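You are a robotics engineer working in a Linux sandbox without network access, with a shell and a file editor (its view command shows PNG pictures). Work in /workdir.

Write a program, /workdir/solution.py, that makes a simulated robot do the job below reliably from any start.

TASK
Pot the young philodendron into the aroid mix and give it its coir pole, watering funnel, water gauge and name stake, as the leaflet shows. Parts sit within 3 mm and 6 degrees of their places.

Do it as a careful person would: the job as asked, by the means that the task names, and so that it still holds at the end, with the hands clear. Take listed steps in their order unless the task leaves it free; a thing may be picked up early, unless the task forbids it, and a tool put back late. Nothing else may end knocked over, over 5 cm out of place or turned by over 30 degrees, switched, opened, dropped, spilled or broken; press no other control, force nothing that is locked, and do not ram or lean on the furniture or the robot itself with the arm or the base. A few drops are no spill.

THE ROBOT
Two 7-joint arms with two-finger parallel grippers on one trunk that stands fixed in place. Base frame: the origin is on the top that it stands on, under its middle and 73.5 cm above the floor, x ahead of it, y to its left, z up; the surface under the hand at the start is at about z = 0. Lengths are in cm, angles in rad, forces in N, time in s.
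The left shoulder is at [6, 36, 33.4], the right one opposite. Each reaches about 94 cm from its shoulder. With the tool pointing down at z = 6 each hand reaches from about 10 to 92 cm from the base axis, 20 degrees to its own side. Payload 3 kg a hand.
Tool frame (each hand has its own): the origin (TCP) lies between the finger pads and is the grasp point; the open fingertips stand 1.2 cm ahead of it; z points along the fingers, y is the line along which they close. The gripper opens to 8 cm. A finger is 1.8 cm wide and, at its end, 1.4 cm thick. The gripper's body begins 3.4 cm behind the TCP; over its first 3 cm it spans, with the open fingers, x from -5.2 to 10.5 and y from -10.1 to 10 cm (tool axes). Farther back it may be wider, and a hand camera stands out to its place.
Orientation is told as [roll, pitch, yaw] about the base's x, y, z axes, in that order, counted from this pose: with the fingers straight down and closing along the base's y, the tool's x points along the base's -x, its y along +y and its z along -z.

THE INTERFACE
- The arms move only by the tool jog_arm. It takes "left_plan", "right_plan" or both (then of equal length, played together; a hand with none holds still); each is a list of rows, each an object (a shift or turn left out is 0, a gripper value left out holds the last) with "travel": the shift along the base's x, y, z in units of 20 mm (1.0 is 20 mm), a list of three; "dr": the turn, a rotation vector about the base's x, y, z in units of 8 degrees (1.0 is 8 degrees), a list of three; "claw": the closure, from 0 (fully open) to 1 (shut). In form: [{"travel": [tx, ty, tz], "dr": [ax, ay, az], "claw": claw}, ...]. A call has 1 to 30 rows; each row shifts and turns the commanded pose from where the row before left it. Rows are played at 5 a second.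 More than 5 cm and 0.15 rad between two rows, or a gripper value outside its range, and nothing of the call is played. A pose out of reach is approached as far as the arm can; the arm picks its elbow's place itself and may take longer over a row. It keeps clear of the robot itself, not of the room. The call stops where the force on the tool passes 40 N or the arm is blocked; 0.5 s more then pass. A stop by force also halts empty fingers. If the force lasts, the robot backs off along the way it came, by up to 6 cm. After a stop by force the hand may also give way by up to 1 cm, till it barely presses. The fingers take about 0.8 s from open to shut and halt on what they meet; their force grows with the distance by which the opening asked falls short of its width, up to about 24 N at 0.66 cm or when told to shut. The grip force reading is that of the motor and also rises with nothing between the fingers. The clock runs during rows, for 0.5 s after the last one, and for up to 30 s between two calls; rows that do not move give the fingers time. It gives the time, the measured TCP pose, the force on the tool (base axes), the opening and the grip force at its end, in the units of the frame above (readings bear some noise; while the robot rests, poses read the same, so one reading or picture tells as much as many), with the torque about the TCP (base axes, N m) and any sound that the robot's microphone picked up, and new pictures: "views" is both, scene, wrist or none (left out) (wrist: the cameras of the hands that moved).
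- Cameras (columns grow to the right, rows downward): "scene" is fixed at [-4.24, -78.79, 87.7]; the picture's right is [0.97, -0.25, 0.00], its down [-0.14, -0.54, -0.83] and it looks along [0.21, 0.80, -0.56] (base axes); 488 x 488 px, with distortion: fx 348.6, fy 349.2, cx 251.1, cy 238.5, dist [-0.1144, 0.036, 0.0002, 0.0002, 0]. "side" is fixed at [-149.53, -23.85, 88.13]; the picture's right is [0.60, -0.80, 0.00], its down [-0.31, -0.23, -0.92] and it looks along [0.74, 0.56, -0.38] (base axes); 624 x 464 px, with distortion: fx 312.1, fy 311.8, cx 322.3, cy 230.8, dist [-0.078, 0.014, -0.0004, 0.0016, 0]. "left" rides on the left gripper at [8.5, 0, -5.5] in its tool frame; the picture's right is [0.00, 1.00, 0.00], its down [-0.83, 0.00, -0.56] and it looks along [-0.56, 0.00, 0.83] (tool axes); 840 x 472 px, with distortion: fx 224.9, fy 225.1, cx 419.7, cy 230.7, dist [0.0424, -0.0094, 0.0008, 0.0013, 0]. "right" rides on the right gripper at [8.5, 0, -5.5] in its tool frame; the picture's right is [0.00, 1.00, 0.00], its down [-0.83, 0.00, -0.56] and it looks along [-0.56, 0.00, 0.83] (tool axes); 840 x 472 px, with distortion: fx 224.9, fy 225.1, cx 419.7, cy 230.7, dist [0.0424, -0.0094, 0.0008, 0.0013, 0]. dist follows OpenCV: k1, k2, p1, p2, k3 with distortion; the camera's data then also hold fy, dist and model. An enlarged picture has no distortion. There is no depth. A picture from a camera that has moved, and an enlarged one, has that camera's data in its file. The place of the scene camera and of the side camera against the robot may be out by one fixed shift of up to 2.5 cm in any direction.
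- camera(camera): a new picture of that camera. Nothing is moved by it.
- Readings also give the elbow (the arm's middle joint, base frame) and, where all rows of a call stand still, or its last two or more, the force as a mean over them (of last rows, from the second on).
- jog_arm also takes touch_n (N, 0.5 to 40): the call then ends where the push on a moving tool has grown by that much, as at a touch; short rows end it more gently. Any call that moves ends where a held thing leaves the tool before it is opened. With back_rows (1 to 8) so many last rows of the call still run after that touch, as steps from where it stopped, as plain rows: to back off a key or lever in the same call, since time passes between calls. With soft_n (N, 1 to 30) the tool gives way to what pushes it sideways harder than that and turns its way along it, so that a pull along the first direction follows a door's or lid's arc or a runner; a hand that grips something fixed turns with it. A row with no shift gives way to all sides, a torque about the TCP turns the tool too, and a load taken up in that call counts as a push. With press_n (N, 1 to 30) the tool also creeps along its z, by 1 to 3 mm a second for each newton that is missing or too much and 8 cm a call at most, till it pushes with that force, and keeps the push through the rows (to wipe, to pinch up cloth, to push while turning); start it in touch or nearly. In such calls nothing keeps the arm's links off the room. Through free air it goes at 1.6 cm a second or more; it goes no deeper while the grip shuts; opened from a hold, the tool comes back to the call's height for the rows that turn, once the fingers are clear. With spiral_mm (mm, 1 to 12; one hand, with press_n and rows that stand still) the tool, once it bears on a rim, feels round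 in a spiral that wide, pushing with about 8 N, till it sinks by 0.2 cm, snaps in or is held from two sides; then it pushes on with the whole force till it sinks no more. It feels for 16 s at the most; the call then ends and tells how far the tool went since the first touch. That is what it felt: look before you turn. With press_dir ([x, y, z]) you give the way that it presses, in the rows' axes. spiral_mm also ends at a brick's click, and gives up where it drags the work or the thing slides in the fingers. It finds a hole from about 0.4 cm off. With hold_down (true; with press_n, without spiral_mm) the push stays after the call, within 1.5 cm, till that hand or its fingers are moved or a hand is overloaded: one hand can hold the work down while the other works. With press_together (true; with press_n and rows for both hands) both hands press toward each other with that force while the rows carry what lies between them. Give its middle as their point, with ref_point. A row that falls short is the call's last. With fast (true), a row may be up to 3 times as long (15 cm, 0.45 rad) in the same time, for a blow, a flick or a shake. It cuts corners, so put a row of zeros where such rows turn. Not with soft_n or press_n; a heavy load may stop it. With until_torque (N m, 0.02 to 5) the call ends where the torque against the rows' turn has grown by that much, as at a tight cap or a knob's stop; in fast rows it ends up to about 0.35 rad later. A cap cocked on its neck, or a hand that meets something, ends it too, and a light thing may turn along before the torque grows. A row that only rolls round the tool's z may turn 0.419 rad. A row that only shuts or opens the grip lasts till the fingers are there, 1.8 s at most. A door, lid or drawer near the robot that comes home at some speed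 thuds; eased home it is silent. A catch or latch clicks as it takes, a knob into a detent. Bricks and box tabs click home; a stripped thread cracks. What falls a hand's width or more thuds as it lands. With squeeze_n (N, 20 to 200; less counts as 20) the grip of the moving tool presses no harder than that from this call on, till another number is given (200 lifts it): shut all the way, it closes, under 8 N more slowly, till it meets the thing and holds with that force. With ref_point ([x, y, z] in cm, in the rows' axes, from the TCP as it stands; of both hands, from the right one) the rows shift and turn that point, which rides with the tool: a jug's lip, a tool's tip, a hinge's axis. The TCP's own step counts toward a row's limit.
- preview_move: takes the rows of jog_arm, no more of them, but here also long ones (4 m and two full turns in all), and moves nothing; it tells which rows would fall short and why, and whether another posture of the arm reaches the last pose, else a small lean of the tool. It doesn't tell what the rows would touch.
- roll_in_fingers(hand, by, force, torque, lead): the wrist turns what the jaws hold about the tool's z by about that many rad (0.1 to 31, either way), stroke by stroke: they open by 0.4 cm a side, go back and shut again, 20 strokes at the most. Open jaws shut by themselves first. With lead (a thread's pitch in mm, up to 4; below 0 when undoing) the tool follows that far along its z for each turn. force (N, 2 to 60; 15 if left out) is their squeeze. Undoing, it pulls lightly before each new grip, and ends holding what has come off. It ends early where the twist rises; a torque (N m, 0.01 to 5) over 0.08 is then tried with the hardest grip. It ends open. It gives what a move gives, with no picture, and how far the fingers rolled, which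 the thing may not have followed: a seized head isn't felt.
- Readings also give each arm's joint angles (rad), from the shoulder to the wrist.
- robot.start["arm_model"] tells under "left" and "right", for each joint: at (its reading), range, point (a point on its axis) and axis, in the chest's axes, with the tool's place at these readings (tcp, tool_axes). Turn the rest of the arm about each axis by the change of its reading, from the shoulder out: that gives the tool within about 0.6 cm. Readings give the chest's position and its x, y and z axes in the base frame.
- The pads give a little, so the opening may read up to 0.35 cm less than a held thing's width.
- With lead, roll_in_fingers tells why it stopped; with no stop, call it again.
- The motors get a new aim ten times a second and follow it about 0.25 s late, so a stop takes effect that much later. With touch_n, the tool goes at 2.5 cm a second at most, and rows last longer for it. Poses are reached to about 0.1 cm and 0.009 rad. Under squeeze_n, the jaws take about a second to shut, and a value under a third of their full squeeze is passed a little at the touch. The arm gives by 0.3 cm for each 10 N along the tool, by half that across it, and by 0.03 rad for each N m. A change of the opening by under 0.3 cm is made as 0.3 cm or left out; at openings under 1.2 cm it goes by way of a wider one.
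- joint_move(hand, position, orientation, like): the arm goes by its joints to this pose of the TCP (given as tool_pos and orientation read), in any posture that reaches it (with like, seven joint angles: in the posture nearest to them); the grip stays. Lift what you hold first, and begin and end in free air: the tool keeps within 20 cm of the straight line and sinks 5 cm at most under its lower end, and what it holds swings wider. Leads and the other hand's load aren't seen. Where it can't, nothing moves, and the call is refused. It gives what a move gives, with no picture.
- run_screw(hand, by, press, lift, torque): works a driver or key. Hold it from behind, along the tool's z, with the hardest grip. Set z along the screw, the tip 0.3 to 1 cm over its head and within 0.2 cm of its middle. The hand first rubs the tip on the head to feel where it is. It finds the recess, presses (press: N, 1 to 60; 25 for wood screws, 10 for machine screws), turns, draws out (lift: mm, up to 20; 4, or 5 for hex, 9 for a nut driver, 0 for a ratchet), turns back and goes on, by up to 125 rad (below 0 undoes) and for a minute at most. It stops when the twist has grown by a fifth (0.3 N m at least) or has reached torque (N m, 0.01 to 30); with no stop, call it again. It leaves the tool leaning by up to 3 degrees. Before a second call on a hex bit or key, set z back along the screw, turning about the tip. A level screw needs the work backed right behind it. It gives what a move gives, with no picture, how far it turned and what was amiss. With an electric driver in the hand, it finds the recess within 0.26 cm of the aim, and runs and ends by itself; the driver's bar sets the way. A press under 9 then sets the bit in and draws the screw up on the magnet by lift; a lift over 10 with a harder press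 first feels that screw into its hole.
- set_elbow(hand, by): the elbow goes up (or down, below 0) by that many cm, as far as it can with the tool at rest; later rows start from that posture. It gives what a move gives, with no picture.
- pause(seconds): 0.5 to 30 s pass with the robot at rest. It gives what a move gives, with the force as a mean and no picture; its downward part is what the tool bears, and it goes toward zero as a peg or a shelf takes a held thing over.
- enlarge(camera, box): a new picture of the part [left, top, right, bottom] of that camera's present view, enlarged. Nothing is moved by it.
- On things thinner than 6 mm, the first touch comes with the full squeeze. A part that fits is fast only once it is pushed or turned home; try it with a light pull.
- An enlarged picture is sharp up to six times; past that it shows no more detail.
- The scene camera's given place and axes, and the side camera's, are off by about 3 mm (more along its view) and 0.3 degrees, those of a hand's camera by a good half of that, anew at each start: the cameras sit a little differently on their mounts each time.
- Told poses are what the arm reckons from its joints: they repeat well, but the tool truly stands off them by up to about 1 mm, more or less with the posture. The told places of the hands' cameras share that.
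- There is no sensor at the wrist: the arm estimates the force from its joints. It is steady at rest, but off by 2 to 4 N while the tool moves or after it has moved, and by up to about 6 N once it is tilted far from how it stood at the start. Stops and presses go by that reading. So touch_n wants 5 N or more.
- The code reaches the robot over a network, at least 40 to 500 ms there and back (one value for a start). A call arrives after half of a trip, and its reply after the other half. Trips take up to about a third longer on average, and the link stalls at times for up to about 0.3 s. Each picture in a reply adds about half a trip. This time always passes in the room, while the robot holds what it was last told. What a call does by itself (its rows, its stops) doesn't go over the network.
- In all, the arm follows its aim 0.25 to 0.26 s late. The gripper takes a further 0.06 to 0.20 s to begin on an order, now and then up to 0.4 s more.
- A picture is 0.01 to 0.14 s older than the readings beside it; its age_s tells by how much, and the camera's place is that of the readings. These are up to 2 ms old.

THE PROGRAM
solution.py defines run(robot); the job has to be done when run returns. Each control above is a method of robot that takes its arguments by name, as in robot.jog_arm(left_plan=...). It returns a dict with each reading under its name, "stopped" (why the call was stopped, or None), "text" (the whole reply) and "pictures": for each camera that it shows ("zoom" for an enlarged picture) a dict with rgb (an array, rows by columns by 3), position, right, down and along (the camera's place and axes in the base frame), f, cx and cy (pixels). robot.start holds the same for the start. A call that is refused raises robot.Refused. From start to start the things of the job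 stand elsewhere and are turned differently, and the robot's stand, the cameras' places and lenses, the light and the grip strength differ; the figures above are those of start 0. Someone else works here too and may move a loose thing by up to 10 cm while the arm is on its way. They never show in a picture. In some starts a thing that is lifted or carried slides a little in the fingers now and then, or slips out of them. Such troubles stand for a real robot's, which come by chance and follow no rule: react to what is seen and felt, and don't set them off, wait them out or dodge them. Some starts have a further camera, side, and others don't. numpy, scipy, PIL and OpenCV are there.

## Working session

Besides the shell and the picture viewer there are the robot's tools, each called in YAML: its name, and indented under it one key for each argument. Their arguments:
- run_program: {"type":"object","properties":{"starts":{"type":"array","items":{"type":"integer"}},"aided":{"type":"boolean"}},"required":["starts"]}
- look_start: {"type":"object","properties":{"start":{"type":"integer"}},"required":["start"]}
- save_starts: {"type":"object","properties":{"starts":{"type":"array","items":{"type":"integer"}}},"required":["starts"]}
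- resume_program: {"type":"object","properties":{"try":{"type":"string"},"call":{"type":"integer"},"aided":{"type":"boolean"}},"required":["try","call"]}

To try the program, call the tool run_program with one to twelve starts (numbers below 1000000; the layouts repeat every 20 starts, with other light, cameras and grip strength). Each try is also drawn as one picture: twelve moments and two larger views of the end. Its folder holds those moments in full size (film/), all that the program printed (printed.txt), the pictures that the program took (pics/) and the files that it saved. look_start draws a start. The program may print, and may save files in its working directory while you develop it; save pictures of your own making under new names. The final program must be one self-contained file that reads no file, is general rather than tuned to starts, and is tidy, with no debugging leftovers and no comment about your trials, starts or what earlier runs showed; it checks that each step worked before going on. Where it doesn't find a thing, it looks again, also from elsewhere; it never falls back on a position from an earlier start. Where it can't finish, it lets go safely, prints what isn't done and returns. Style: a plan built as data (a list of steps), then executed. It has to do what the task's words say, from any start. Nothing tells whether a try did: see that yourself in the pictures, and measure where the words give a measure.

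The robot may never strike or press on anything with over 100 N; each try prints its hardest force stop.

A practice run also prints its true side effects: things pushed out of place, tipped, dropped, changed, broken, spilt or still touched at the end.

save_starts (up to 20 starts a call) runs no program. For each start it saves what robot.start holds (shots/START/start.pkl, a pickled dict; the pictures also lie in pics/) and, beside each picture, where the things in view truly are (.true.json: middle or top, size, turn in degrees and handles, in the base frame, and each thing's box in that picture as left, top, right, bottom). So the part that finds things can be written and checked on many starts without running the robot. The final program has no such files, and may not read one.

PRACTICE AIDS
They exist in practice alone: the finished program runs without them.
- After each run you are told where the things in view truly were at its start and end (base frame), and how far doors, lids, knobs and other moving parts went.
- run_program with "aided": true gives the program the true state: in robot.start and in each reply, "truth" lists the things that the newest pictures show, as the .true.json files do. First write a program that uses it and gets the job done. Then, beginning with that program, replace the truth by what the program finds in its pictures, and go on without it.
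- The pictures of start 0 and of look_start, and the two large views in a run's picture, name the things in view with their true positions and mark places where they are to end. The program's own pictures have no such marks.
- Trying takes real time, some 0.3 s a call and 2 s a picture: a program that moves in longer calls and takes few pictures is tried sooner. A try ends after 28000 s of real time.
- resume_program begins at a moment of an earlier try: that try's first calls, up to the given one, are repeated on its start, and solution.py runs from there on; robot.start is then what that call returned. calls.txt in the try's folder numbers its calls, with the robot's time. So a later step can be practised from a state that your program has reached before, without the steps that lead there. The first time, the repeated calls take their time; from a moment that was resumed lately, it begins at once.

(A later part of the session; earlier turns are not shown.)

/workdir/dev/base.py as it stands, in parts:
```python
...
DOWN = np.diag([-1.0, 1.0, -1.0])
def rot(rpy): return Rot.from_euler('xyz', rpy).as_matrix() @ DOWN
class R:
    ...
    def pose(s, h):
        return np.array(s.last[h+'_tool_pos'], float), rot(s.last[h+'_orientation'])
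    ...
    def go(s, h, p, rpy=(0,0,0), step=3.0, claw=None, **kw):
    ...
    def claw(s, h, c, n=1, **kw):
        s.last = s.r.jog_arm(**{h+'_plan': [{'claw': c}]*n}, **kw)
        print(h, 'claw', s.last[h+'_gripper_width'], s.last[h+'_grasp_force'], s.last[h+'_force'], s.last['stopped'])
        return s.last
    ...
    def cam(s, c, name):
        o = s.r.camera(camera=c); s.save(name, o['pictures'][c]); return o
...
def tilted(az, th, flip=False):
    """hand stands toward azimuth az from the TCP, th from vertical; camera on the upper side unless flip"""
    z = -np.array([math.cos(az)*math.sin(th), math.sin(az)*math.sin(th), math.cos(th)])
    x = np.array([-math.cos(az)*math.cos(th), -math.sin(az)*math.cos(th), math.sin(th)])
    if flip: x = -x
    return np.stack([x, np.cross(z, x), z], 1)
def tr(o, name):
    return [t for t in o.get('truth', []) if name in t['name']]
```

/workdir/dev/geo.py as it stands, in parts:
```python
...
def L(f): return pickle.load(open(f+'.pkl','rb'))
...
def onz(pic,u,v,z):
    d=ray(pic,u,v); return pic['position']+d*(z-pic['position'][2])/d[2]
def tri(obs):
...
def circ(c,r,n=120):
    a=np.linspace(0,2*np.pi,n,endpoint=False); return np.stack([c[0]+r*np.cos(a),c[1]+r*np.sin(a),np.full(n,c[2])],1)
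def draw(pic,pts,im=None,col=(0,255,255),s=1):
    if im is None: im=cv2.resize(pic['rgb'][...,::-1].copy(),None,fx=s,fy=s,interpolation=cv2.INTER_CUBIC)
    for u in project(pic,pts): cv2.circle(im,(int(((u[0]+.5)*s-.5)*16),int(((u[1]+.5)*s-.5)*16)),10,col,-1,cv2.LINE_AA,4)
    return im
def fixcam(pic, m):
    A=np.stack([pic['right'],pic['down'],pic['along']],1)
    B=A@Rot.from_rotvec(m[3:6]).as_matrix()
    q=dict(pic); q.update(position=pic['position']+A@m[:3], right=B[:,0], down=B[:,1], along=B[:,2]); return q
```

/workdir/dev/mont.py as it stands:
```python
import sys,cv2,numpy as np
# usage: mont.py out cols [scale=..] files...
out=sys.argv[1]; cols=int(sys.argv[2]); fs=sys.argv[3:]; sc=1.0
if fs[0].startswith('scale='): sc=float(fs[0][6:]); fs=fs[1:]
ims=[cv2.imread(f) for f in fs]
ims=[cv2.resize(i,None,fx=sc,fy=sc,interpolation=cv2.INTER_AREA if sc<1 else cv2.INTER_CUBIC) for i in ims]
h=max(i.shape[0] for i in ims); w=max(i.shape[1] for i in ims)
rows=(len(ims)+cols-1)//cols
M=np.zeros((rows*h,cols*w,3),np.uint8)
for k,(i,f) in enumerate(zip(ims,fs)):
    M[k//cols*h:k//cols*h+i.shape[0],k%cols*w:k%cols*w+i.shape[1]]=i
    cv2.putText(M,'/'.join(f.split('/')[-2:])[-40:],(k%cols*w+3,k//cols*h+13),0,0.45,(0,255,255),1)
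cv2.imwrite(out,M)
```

View /workdir/view/a.png

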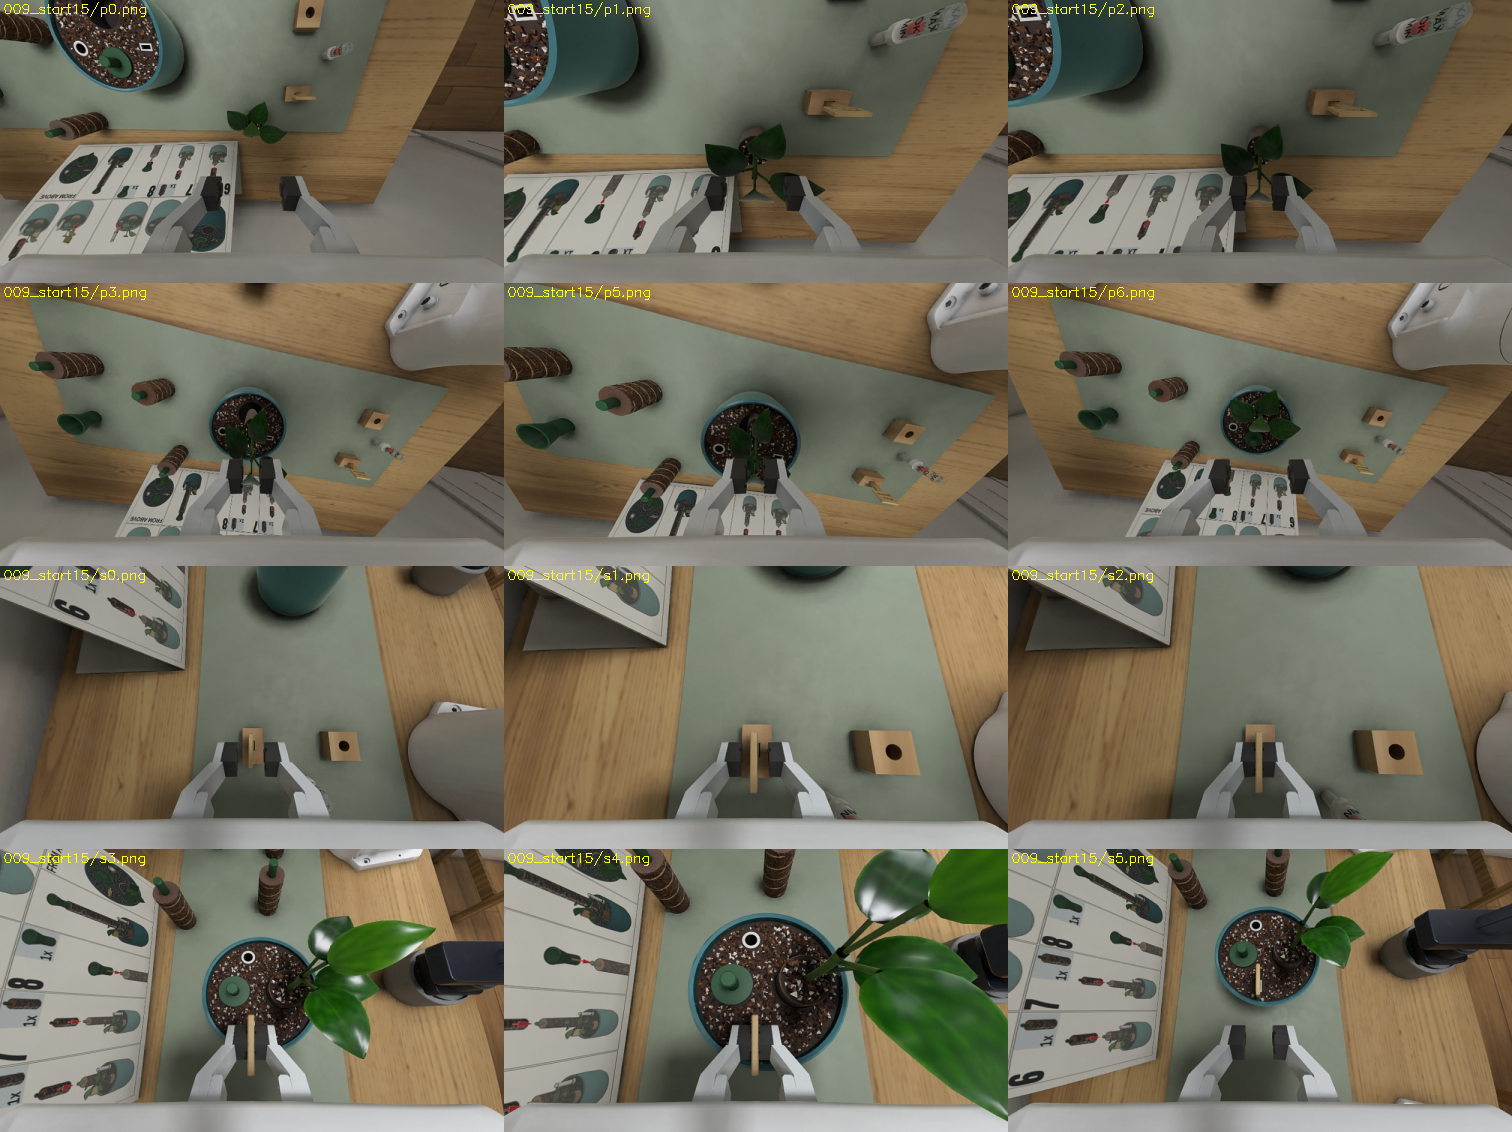

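```bash
cd /workdir && ls . dev runs && cat dev/base.py > solution.py; cat >> solution.py <<'EOF'
rad=math.radians
def run(robot):
    r = R(robot)
    def T(n, near=None):
        o=robot.camera(camera='scene'); p,_=r.pose('right')
        ts=sorted(tr(o,n),key=lambda t:np.linalg.norm(np.array(t['centre'])-p))[:1]
        print('   TRUTH',[(t['centre'],t['yaw'],t['tilt'],t['foot_top_z']) for t in ts])
    C = np.array([*tr(robot.start,'planter')[0]['centre'][:2],0])
    r.go('left',[45,35,33])
    Rm = tilted(0, rad(10))
    items=[(t,'coir',6.2,4.2) for t in tr(robot.start,'coir')]+[(tr(robot.start,'funnel')[0],'funnel',4.2,5.2)]
    for k,(t,n,h,w) in enumerate(items):
        g=np.array([*t['centre'][:2],0.9+h])
        seat=9.85+7*k
        H=max(30,seat+h+5)
        r.go('right', [*g[:2],H], Rm, claw=0.15)
        r.go('right', g+[0,0,7], Rm); r.cam('right',f'a{k}0')
        r.go('right', g, Rm, step=1.5)
        r.claw('right',1); T(n); r.cam('right',f'a{k}1')
        r.go('right', [*g[:2],H], Rm); T(n)
        G=C+[3.4,0,seat+h]
        r.go('right', [*G[:2],H], Rm); r.cam('right',f'a{k}2')
        if k in (0,2,3):
          for d in [(0.6,0),(0.4,0),(0.3,0),(0.2,0),(0,0.2),(0.1,0)]:
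            r.go('right', G+[*d,2.5], Rm); print('dx',d)
            r.go('right', G+[*d,1.2], Rm, step=0.2, touch_n=6); T(n)
            p,_=r.pose('right')
            r.go('right', p+[0,0,1.0], Rm)
        r.go('right', G+[0,0,2.5], Rm)
        r.go('right', G+[0,0,-1], Rm, step=0.25, touch_n=6); T(n)
        r.go('right', G+[0,0,-1], Rm, step=0.25, touch_n=20); T(n); print(r.last['text'].split('chest')[0][-200:])
        r.claw('right',0.15); T(n)
        p,_=r.pose('right')
        r.go('right', p+[0,0,8], Rm); T(n); r.cam('right',f'a{k}3')
    r.go('right',[45,-25,45],Rm)
    r.cam('scene','end')
EOF
```

```text
.:
dev
pics
runs
shots
solution.py
start0
view

dev:
base.py
geo.py
m0.npy
mont.py

runs:
003_start0
004_start0
005_start0
006_start18
007_start15
008_start15
009_start15
```

run_program:
  starts: [6]
  aided: true

```text
start 6: the program ran to its end; ended at 154 s after 159 calls; force stops 0; side effects: none; picture: runs/010_start6/film.png
truly, at the start (base frame, cm): young philodendron middle [31.6, 25.4, 8.5], turned -109.0 degrees; coir pole section middle [37.6, -15.0, 5.4], turned -110.0 degrees; coir pole section middle [31.7, -27.0, 5.4], turned -177.0 degrees; coir pole section middle [49.6, -15.5, 5.4], turned -43.0 degrees; watering funnel middle [42.7, -29.3, 3.3], turned -134.0 degrees; water gauge middle [36.8, 36.7, 4.8], turned 123.0 degrees; bamboo name stake middle [43.1, 33.5, 4.9], turned -90.0 degrees; leaflet middle [65.7, 3.4, 13.3], turned -93.0 degrees; glazed planter middle [35.0, 3.5, 6.4], turned -90.0 degrees; work board middle [36.2, 3.5, 1.8], turned -90.0 degrees
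truly, at the end (base frame, cm): young philodendron middle [31.6, 25.4, 8.5], turned -109.0 degrees; coir pole section middle [38.4, 3.5, 14.4], turned -109.0 degrees; coir pole section middle [38.4, 3.6, 21.4], turned -177.0 degrees; coir pole section middle [38.4, 3.5, 28.4], turned -43.0 degrees; watering funnel middle [19.8, -19.9, 2.6], turned -86.0 degrees; water gauge middle [36.8, 36.7, 4.8], turned 123.0 degrees; bamboo name stake middle [43.1, 33.5, 4.9], turned -90.0 degrees; glazed planter middle [35.0, 3.5, 6.4], turned -90.0 degrees; leaflet middle [65.7, 3.4, 13.3], turned -93.0 degrees
[42.68, -29.3, 12.08] [1.9, -0.3, 0.0] 6.79
right [42.69, -29.28, 5.04] [1.4, 0.7, 0.4] 6.79
right claw 4.9 43.8 [1.4, 0.6, 0.3] None
   TRUTH [([42.7, -29.3, 3.3], -134.0, 0, [0.9, 5.7])]
right [42.74, -29.3, 40.08] [1.4, 0.4, -0.6] 4.9
   TRUTH [([42.7, -29.3, 38.4], -134.0, 0, [35.9, 40.8])]
right [38.42, 3.54, 40.08] [0.4, 1.0, 0.9] 4.9
right [38.93, 3.46, 37.56] [0.9, -0.7, 2.2] 4.9
dx (0.6, 0)
stopped stopped in row 6 (right hand): the force on the tool changed by as muc
right [39.01, 3.45, 36.88] [0.5, 0.6, 2.4] 4.74
   TRUTH [([39.0, 3.8, 35.4], -135.0, 5, [32.7, 38.1])]
right [38.98, 3.44, 37.84] [1.2, 0.6, -0.7] 4.74
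right [38.84, 3.51, 37.55] [1.1, 1.5, 0.8] 4.74
dx (0.4, 0)
right [38.78, 3.54, 36.2] [3.2, 2.4, -0.4] 3.13
   TRUTH [([38.8, 3.5, 37.2], -135.0, 12, [34.1, 40.4])]
right [38.76, 3.5, 37.29] [0.9, 1.0, -1.6] 3.13
right [38.74, 3.5, 37.5] [1.9, 1.4, -0.9] 3.13
dx (0.3, 0)
right [38.65, 3.54, 36.26] [1.5, 0.3, -0.1] 3.13
   TRUTH [([38.7, 3.6, 37.2], -135.0, 12, [34.1, 40.4])]
right [38.65, 3.55, 37.29] [0.7, 0.6, -1.8] 3.13
right [38.63, 3.48, 37.51] [0.8, 0.9, -0.1] 3.13
dx (0.2, 0)
right [38.63, 3.48, 36.26] [1.6, 0.9, -1.0] 3.13
   TRUTH [([38.7, 3.5, 37.3], -135.0, 12, [34.1, 40.4])]
right [38.59, 3.48, 37.27] [0.8, 0.8, -0.8] 3.13
right [38.4, 3.69, 37.56] [0.3, 0.3, 0.2] 3.13
dx (0, 0.2)
right [38.39, 3.73, 36.22] [0.2, 0.9, -0.4] 3.13
   TRUTH [([38.4, 3.7, 37.2], -135.0, 12, [34.1, 40.3])]
right [38.37, 3.73, 37.25] [0.0, 2.8, -0.2] 3.13
right [38.52, 3.45, 37.52] [1.6, 2.7, -0.4] 3.13
dx (0.1, 0)
right [38.54, 3.53, 36.21] [1.3, 2.0, 0.7] 3.13
   TRUTH [([38.6, 3.5, 37.2], -135.0, 12, [34.1, 40.3])]
right [38.53, 3.54, 37.22] [1.2, 1.0, -1.6] 3.13
right [38.42, 3.53, 37.52] [0.3, 0.2, -0.9] 3.13
stopped stopped in row 14 (right hand): the force on the tool changed by as mu
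right [38.45, 3.52, 34.45] [0.5, 1.6, 0.4] 3.13
   TRUTH [([38.5, 3.5, 35.5], -135.0, 12, [32.3, 38.6])]
right [38.38, 3.48, 34.49] [2.1, 1.2, 8.2] 3.13
   TRUTH [([38.4, 3.5, 35.5], -135.0, 12, [32.4, 38.6])]
 3.13
right_grasp_force: 42.7
right_joint angles: [0.363, -0.063, 0.468, 2.082, 0.164, 1.232, 0.771]
right_elbow: [9.67, -30.61, 65.4]
right joints allow a turn about the tool's z of: [1.222, -4.363]

right claw 6.83 0.0 [0.8, 1.1, 0.1] None
   TRUTH [([38.2, 3.5, 35.4], -136.0, 5, [32.7, 38.1])]
right [38.36, 3.46, 42.08] [1.8, 1.0, -1.4] 6.83
   TRUTH [([27.1, -10.2, 3.0], -158.0, 78, [-0.2, 6.1])]
right [44.97, -25.12, 44.96] [1.6, 2.0, -0.1] 6.83
```

```bash
cd /workdir; d=$(ls -d runs/*_start6 | tail -1); python3 dev/mont.py view/a.png 4 scale=0.48 $d/a??.png; grep -v "^right_\|^left_" $d/printed.txt | sed 's/stopped stopped.*/STOP/' | awk '/dx|TRUTH|STOP|claw/{print}' | cut -c1-100 | paste -sd' ' | sed 's/dx/\ndx/g; s/right claw/\nclaw/g; s/ \+/ /g'
```

```text
claw 4.12 44.3 [2.0, -0.3, 0.8] None TRUTH [([37.6, -15.0, 5.4], -110.0, 0, [0.9, 9.9])] TRUTH [([37.5, -15.0, 28.3], -109.0, 0, [23.8, 32.8])] 
dx (0.6, 0) STOP TRUTH [([39.0, 3.5, 16.4], -109.0, 0, [11.9, 20.9])] 
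dx (0.4, 0) STOP TRUTH [([38.8, 3.5, 16.4], -109.0, 0, [11.9, 20.9])] 
dx (0.3, 0) STOP TRUTH [([38.7, 3.6, 16.4], -109.0, 1, [11.9, 20.9])] 
dx (0.2, 0) STOP TRUTH [([38.6, 3.5, 16.4], -109.0, 0, [11.9, 20.9])] 
dx (0, 0.2) STOP TRUTH [([38.4, 3.7, 16.3], -109.0, 0, [11.8, 20.8])] 
dx (0.1, 0) TRUTH [([38.4, 3.5, 15.5], -109.0, 0, [10.9, 20.0])] STOP TRUTH [([38.4, 3.5, 16.2], -110.0, 0, [11.7, 20.7])] STOP TRUTH [([38.4, 3.5, 14.4], -109.0, 0, [9.9, 18.9])] 
claw 6.81 0.1 [0.0, 1.2, 1.8] None TRUTH [([38.4, 3.5, 14.4], -109.0, 0, [9.9, 18.9])] TRUTH [([38.4, 3.5, 14.4], -109.0, 0, [9.9, 18.9])] 
claw 4.09 44.1 [1.3, 0.1, 0.7] None TRUTH [([31.7, -27.0, 5.4], -177.0, 0, [0.9, 9.9])] TRUTH [([31.7, -27.0, 28.4], -177.0, 1, [23.8, 32.9])] STOP TRUTH [([38.4, 3.5, 21.4], -176.0, 0, [16.9, 25.9])] STOP TRUTH [([38.4, 3.6, 21.4], -176.0, 0, [16.9, 25.9])] 
claw 6.81 0.1 [1.6, 0.8, -1.7] None TRUTH [([38.3, 3.6, 21.4], -176.0, 0, [16.9, 25.9])] TRUTH [([38.3, 3.6, 21.4], -176.0, 0, [16.9, 25.9])] 
claw 4.09 44.8 [1.1, 1.1, -0.3] None TRUTH [([49.6, -15.5, 5.4], -43.0, 0, [0.9, 9.9])] TRUTH [([49.6, -15.5, 33.3], -43.0, 0, [28.8, 37.8])] 
dx (0.6, 0) STOP TRUTH [([39.0, 3.5, 30.4], -43.0, 0, [25.9, 34.9])] 
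dx (0.4, 0) STOP TRUTH [([38.9, 3.5, 30.4], -43.0, 1, [25.9, 34.9])] 
dx (0.3, 0) STOP TRUTH [([38.8, 3.6, 30.4], -43.0, 0, [25.9, 34.9])] 
dx (0.2, 0) TRUTH [([38.6, 3.5, 29.6], -43.0, 0, [25.0, 34.1])] 
dx (0, 0.2) TRUTH [([38.4, 3.7, 29.5], -43.0, 0, [25.0, 34.1])] 
dx (0.1, 0) TRUTH [([38.5, 3.6, 29.5], -43.0, 0, [25.0, 34.0])] STOP TRUTH [([38.5, 3.5, 28.4], -43.0, 0, [23.9, 32.9])] STOP TRUTH [([38.5, 3.5, 28.4], -43.0, 0, [23.9, 32.9])] 
claw 6.79 0.0 [0.8, 1.6, 0.0] None TRUTH [([38.4, 3.5, 28.4], -43.0, 0, [23.9, 32.9])] TRUTH [([38.4, 3.5, 28.4], -43.0, 0, [23.9, 32.9])] 
claw 4.9 43.8 [1.4, 0.6, 0.3] None TRUTH [([42.7, -29.3, 3.3], -134.0, 0, [0.9, 5.7])] TRUTH [([42.7, -29.3, 38.4], -134.0, 0, [35.9, 40.8])] 
dx (0.6, 0) STOP TRUTH [([39.0, 3.8, 35.4], -135.0, 5, [32.7, 38.1])] 
dx (0.4, 0) TRUTH [([38.8, 3.5, 37.2], -135.0, 12, [34.1, 40.4])] 
dx (0.3, 0) TRUTH [([38.7, 3.6, 37.2], -135.0, 12, [34.1, 40.4])] 
dx (0.2, 0) TRUTH [([38.7, 3.5, 37.3], -135.0, 12, [34.1, 40.4])] 
dx (0, 0.2) TRUTH [([38.4, 3.7, 37.2], -135.0, 12, [34.1, 40.3])] 
dx (0.1, 0) TRUTH [([38.6, 3.5, 37.2], -135.0, 12, [34.1, 40.3])] STOP TRUTH [([38.5, 3.5, 35.5], -135.0, 12, [32.3, 38.6])] TRUTH [([38.4, 3.5, 35.5], -135.0, 12, [32.4, 38.6])] 
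claw 6.83 0.0 [0.8, 1.1, 0.1] None TRUTH [([38.2, 3.5, 35.4], -136.0, 5, [32.7, 38.1])] TRUTH [([27.1, -10.2, 3.0], -158.0, 78, [-0.2, 6.1])]
```

View /workdir/view/a.png

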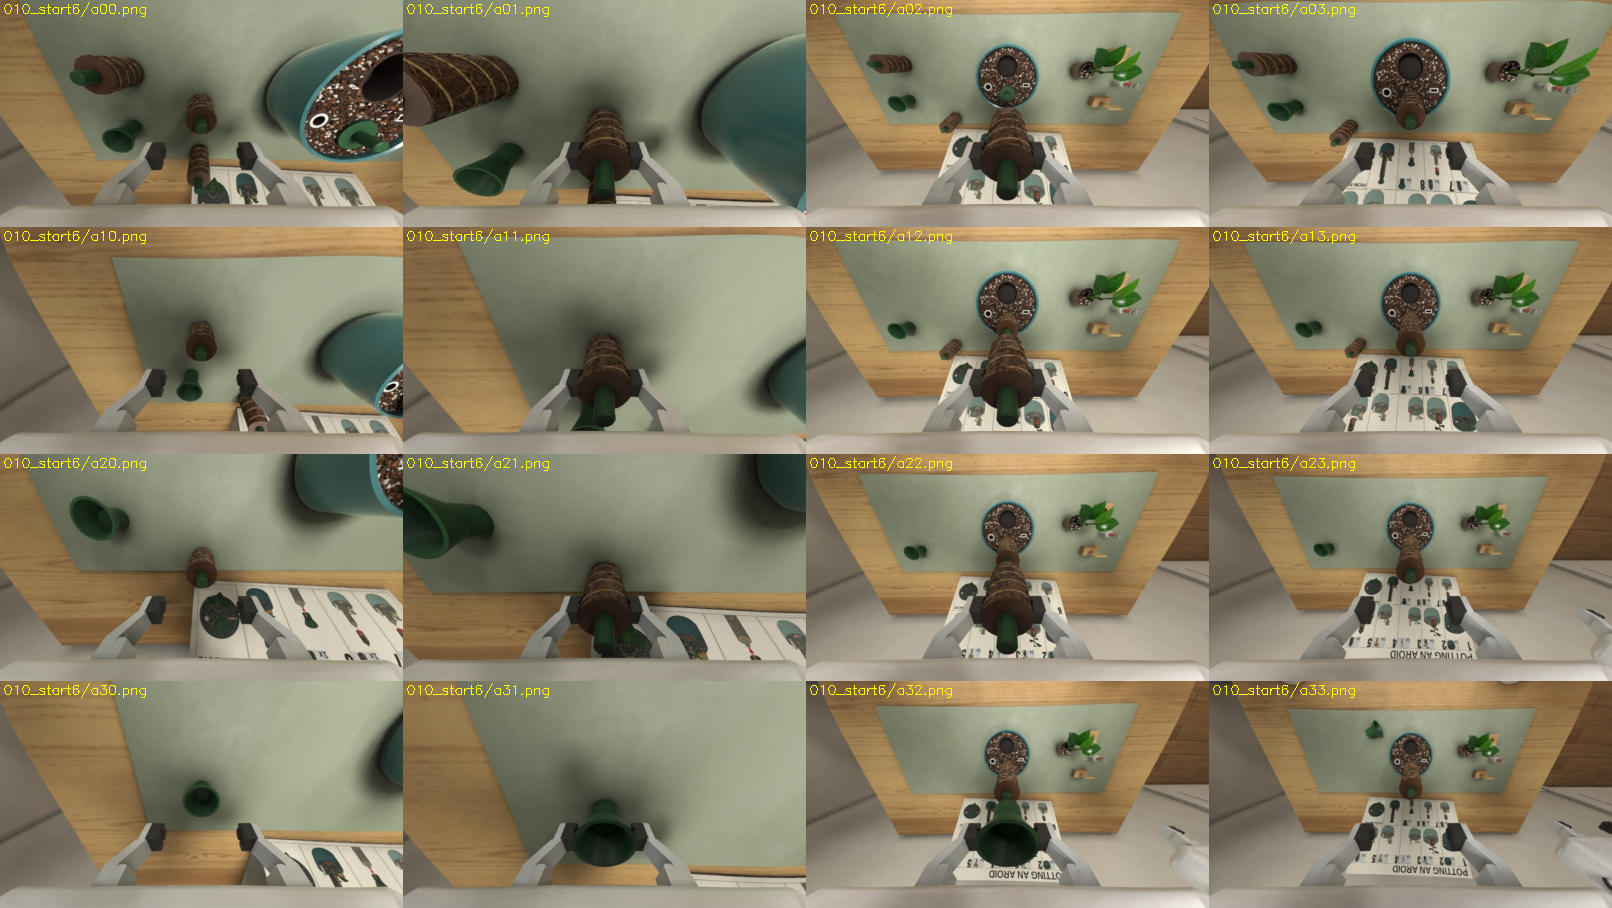

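```bash
cd /workdir; cat > /tmp/m.py <<'EOF'
exec(open('/workdir/dev/geo.py').read())
import re
m=np.load('dev/m0.npy')
# told camera pose against told tool pose within one run
txt=open('runs/005_start0/printed.txt').read().splitlines()
tp=[l for l in txt if l.startswith('[')]
for k in range(7):
    v=eval(tp[k].replace('] [','],[')); p=L(f'runs/005_start0/plant{k}_full'); Rm=rot(v[1])
    print(Rm.T@(p['position']-v[0]), Rm.T@p['along'], Rm.T@p['right'])
d='runs/004_start0/'
G=lambda n: fixcam(L(d+n),m)
def show(items,out,s=1):
    ims=[]
    for pic,pts in items: ims.append(draw(pic,np.vstack(pts),s=s))
    if len(ims)%2: ims.append(ims[0]*0)
    cv2.imwrite(out,np.vstack([np.hstack(ims[i:i+2]) for i in range(0,len(ims),2)]))
C=np.array([35.0,3.5,0])
pl=[circ(C+[0,0,9.9],7.5),circ(C+[0,0,9.9],7.0),circ(C+[0,0,0.9],6.5),circ(C+[-3.2,0,9.4],2.3,50),circ(C+[-3.2,0,6.5],2.3,50),circ(C+[3.4,0,9.9],2.0,40),circ(C+[3.4,0,11.9],.7,20),circ(C+[1.6,-4.8,9.5],.95,20),circ(C+[1.6,-4.8,9.5],.65,20)]
g=np.array([48.5,39.6,.9])
ga=[circ(g+[0,0,h],r,30) for r,h in [(.55,0),(.55,2.8),(1,2.8),(1,3.6),(.8,7.8),(.5,4.4),(.5,5.2)]]
show([(G('pl_top'),pl),(G('pl_obl2'),pl),(G('gauge_obl'),ga),(G('gauge_obl2'),ga)],'view/a.png')
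EOF
python3 /tmp/m.py
```

```text
[ 8.468  0.017 -5.534] [-0.561  0.     0.828] [-0.  1. -0.]
[ 8.456  0.037 -5.503] [-0.563 -0.002  0.827] [-0.003  1.     0.   ]
[ 8.449  0.016 -5.525] [-0.563 -0.001  0.827] [-0.001  1.     0.   ]
[ 8.491 -0.054 -5.476] [-0.563  0.005  0.827] [ 0.005  1.    -0.002]
[ 8.502 -0.032 -5.534] [-0.561  0.004  0.828] [ 0.004  1.    -0.002]
[ 8.507  0.03  -5.493] [-0.562 -0.     0.827] [0.001 1.    0.001]
[ 8.538 -0.065 -5.51 ] [-0.56   0.002  0.828] [0.004 1.    0.   ]
```

View /workdir/view/a.png

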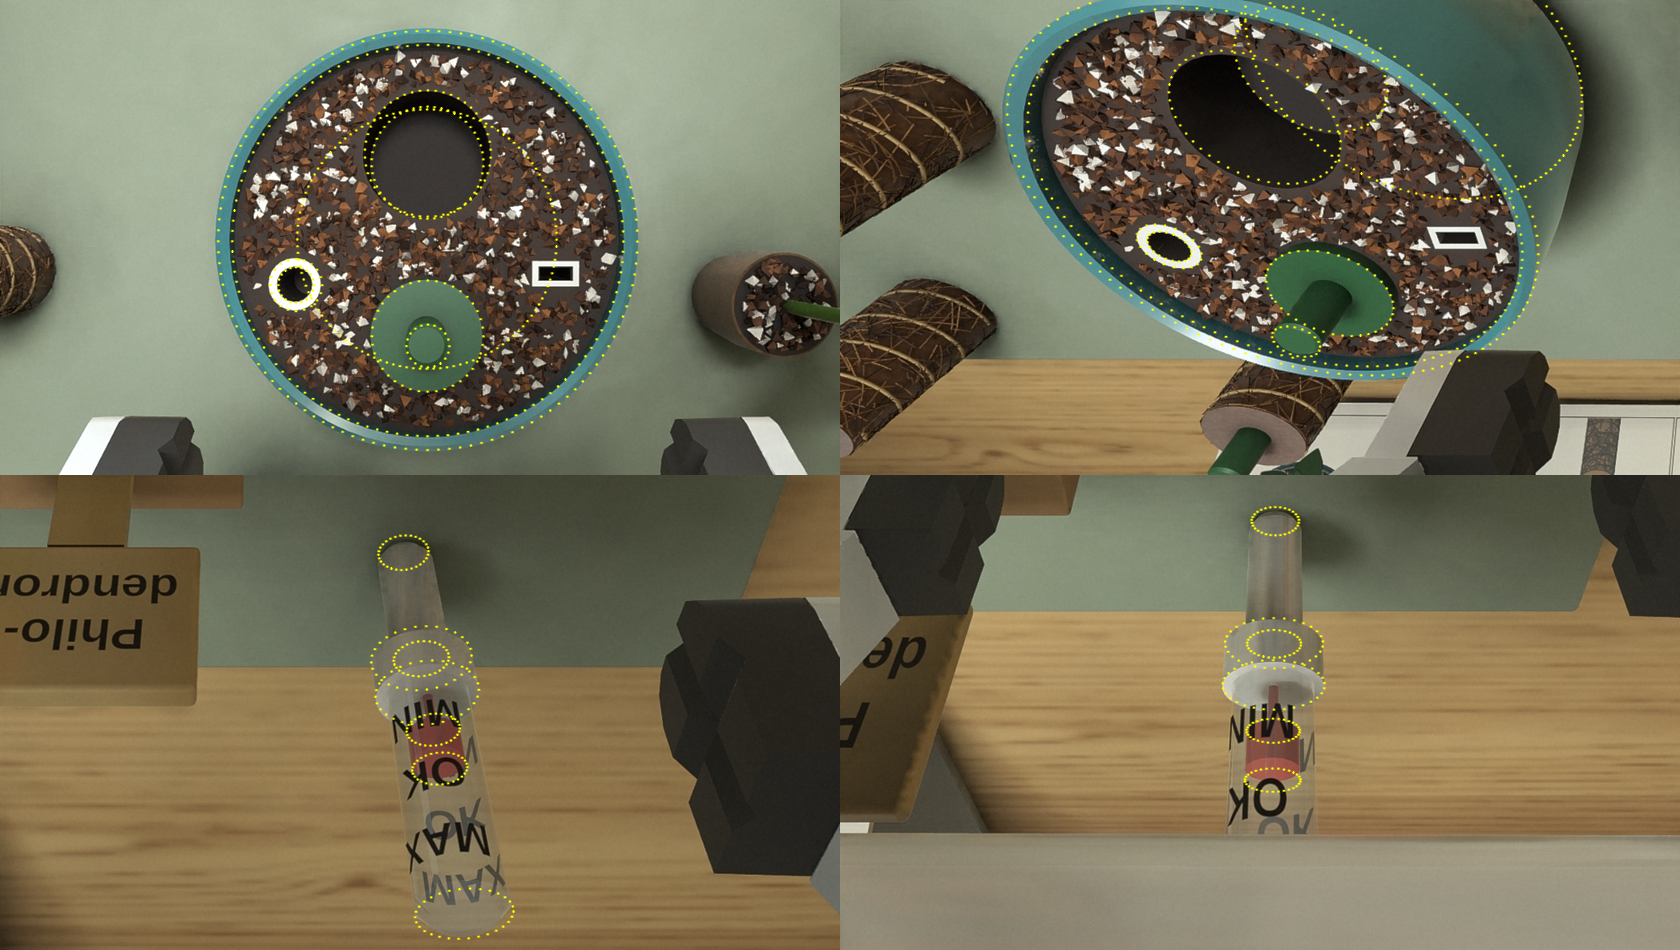

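```bash
cd /workdir && cat dev/base.py > solution.py; cat >> solution.py <<'EOF'
np.set_printoptions(precision=3, suppress=True, linewidth=160)
def run(robot):
    r = R(robot)
    for h,sg,mount in (('left',1,[8.5,0,-5.5]),('right',-1,[8.52,0,-5.34])):
        Rm=tilted(0.3*sg,0.3)
        r.go(h,[40,10*sg,30],Rm)
        def show(tag,o):
            s=f"{tag:8s} {o.get(h+'_tool_pos')} {o.get(h+'_orientation')} {o.get(h+'_force')}"
            if h in o['pictures']:
                p=o['pictures'][h]; A=np.stack([p['right'],p['down'],p['along']],1)
                t=math.radians(34.2); M=np.array([[0,-math.cos(t),-math.sin(t)],[1,0,0],[0,-math.sin(t),math.cos(t)]])
                Rt=A@M.T; s+=f" | cam {p['position']-Rt@mount} {Rot.from_matrix(Rt@DOWN).as_euler('xyz')}"
            print(s)
        show('cam',robot.camera(camera=h)); show('cam',robot.camera(camera=h))
        show('pause',robot.pause(seconds=0.5)); show('pause',robot.pause(seconds=1))
        for d in ([.1,0,0],[.1,0,0],[-.1,0,0],[-.1,0,0],[0,.1,0],[0,-.05,0],[0,0,0],[0,0,0],[0,0,-2],[0,0,2]):
            show(str(d),robot.jog_arm(**{h+'_plan':[{'travel':[x/2 for x in d]}]},views='wrist'))
        show('cam',robot.camera(camera=h))
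        r.go(h,[40,40*sg,38])
    print(robot.camera(camera='left')['text'])
    print(robot.preview_move(left_plan=[{'travel':[0,0,-1]}]))
    print(robot.jog_arm(left_plan=[{'travel':[0,0,-1]}]).keys())
EOF
```

```text
(no output)
```

run_program:
  starts: [4]
  aided: true

```text
start 4: the program ran to its end; ended at 37 s after 37 calls; force stops 0; side effects: none; picture: runs/011_start4/film.png
truly, at the start (base frame, cm): young philodendron middle [46.4, 13.9, 8.5], turned 1.0 degrees; coir pole section middle [32.9, -17.0, 5.4], turned -77.0 degrees; coir pole section middle [33.8, -25.2, 5.4], turned 16.0 degrees; coir pole section middle [42.0, -17.9, 5.4], turned 78.0 degrees; watering funnel middle [45.6, -37.3, 3.3], turned 95.0 degrees; water gauge middle [33.4, 36.5, 4.8], turned -26.0 degrees; bamboo name stake middle [43.1, 28.5, 4.9], turned -90.0 degrees; leaflet middle [64.4, 0.0, 13.3], turned -90.0 degrees; glazed planter middle [35.0, -1.5, 6.4], turned -90.0 degrees; work board middle [36.2, -1.5, 1.8], turned -90.0 degrees
truly, at the end (base frame, cm): young philodendron middle [46.4, 13.9, 8.5], turned 1.0 degrees; coir pole section middle [32.9, -17.0, 5.4], turned -77.0 degrees; coir pole section middle [33.8, -25.2, 5.4], turned 16.0 degrees; coir pole section middle [42.0, -17.9, 5.4], turned 78.0 degrees; watering funnel middle [45.6, -37.3, 3.3], turned 95.0 degrees; water gauge middle [33.4, 36.5, 4.8], turned -26.0 degrees; bamboo name stake middle [43.1, 28.5, 4.9], turned -90.0 degrees
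5, 29.97] [0.005, 0.298, -0.295] [-0.1, -2.7, -1.6] | cam [ 39.991 -10.113  29.931] [ 0.006  0.298 -0.294]
[0, 0.1, 0] [40.04, -9.95, 29.96] [0.005, 0.298, -0.295] [0.4, -2.8, -1.8] | cam [40.031 -9.951 29.932] [ 0.006  0.298 -0.294]
[0, -0.05, 0] [40.04, -9.96, 29.95] [0.005, 0.298, -0.295] [0.1, -2.6, -1.6] | cam [40.031 -9.961 29.932] [ 0.006  0.298 -0.294]
[0, 0, 0] [40.04, -9.96, 29.95] [0.005, 0.298, -0.295] [0.3, -2.8, -1.6] | cam [40.031 -9.961 29.932] [ 0.006  0.298 -0.294]
[0, 0, 0] [40.04, -9.96, 29.95] [0.005, 0.298, -0.295] [0.2, -2.6, -1.5] | cam [40.031 -9.961 29.932] [ 0.006  0.298 -0.294]
[0, 0, -2] [40.03, -9.95, 27.94] [0.005, 0.3, -0.293] [0.6, -2.0, -1.1] | cam [40.039 -9.996 27.907] [ 0.007  0.299 -0.293]
[0, 0, 2] [40.01, -10.0, 29.97] [0.005, 0.298, -0.295] [-0.1, -1.6, -1.8] | cam [ 39.996 -10.007  29.947] [ 0.006  0.298 -0.294]
cam      None None None | cam [ 39.994 -10.005  29.933] [ 0.006  0.298 -0.294]
right [40.01, -39.92, 37.99] [-0.1, -0.1, -1.1] 7.99
taken
{'stopped': None, 'text': 'every row is in reach', 'every row is in reach': '', 'truth': [{'name': 'young philodendron', 'centre': [46.4, 13.9, 8.5], 'size': [10.1, 8.1, 15.2], 'yaw': 1.0, 'tilt': 0, 'foot_top_z': [0.9, 16.1]}, {'name': 'coir pole section', 'centre': [32.9, -17.0, 5.4], 'size': [4.2, 4.2, 9.0], 'yaw': -77.0, 'tilt': 0, 'foot_top_z': [0.9, 9.9]}, {'name': 'coir pole section', 'centre': [33.8, -25.2, 5.4], 'size': [4.2, 4.2, 9.0], 'yaw': 16.0, 'tilt': 0, 'foot_top_z': [0.9, 9.9]}, {'name': 'coir pole section', 'centre': [42.0, -17.9, 5.4], 'size': [4.2, 4.2, 9.0], 'yaw': 78.0, 'tilt': 0, 'foot_top_z': [0.9, 9.9]}, {'name': 'watering funnel', 'centre': [45.6, -37.3, 3.3], 'size': [5.2, 5.2, 4.8], 'yaw': 95.0, 'tilt': 0, 'foot_top_z': [0.9, 5.7]}, {'name': 'water gauge', 'centre':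 [33.4, 36.5, 4.8], 'size': [2.0, 2.0, 7.8], 'yaw': -26.0, 'tilt': 0, 'foot_top_z': [0.9, 8.7]}, {'name': 'bamboo name stake', 'centre': [43.1, 28.5, 4.9], 'size': [3.6, 0.4, 7.1], 'yaw': -90.0, 'tilt': 2, 'foot_top_z': [1.3, 8.4]}], 'pictures': {}}
dict_keys(['stopped', 'text', 'time', 'left_tool_pos', 'left_orientation', 'left_force', 'left_ft_torque', 'left_gripper_width', 'left_grasp_force', 'left_joint angles', 'left_elbow', 'right_tool_pos', 'right_orientation', 'right_force', 'right_ft_torque', 'right_gripper_width', 'right_grasp_force', 'right_joint angles', 'right_elbow', "left joints allow a turn about the tool's z of", 'chest position', 'chest axes', 'truth', 'pictures'])
```

```bash
cd /workdir; head -17 runs/011_start4/printed.txt
```

```text
left [39.91, 10.04, 30.02] [0.3, 0.6, -1.2] 7.99
cam      None None None | cam [39.925 10.035 30.047] [0.002 0.295 0.298]
cam      None None None | cam [39.94  10.052 30.042] [0.002 0.296 0.297]
pause    [39.98, 10.07, 30.02] [0.0, 0.297, 0.297] [0.2, 0.6, -1.2]
pause    [39.98, 10.07, 30.03] [0.0, 0.297, 0.297] [0.1, 0.6, -1.3]
[0.1, 0, 0] [40.07, 10.0, 30.01] [0.0, 0.297, 0.297] [0.1, 0.5, -1.3] | cam [40.038 10.047 30.04 ] [0.001 0.296 0.297]
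[0.1, 0, 0] [40.18, 9.98, 30.02] [0.0, 0.297, 0.297] [-0.4, 0.5, -1.0] | cam [40.148  9.996 30.02 ] [0.001 0.296 0.297]
[-0.1, 0, 0] [40.05, 10.04, 30.04] [0.0, 0.297, 0.297] [-0.1, 0.0, -0.8] | cam [40.071 10.026 30.031] [0.001 0.296 0.297]
[-0.1, 0, 0] [39.96, 10.07, 30.03] [0.0, 0.297, 0.297] [0.0, 0.0, -0.4] | cam [39.963 10.066 30.013] [0.001 0.295 0.297]
[0, 0.1, 0] [40.01, 10.14, 30.0] [0.0, 0.297, 0.297] [-0.3, -0.6, -0.4] | cam [39.989 10.166 30.02 ] [0.001 0.296 0.297]
[0, -0.05, 0] [40.0, 10.13, 30.0] [0.0, 0.297, 0.297] [-0.3, -0.6, -0.4] | cam [39.981 10.155 30.021] [0.001 0.296 0.297]
[0, 0, 0] [40.0, 10.13, 30.0] [0.0, 0.297, 0.297] [-0.3, -0.7, -0.4] | cam [39.98  10.155 30.021] [0.001 0.296 0.297]
[0, 0, 0] [40.0, 10.13, 30.0] [0.0, 0.297, 0.297] [-0.2, -0.6, -0.5] | cam [39.98  10.155 30.021] [0.001 0.296 0.297]
[0, 0, -2] [39.96, 10.05, 28.02] [0.001, 0.299, 0.297] [-0.7, 0.3, 0.1] | cam [39.941 10.032 28.062] [0.001 0.297 0.297]
[0, 0, 2] [40.0, 10.05, 30.06] [0.0, 0.297, 0.296] [0.2, -0.4, -0.5] | cam [39.986 10.047 30.076] [0.001 0.295 0.297]
cam      None None None | cam [39.982 10.047 30.053] [0.001 0.296 0.297]
left [40.08, 40.04, 38.03] [-0.4, -0.7, -0.2] 7.99
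```

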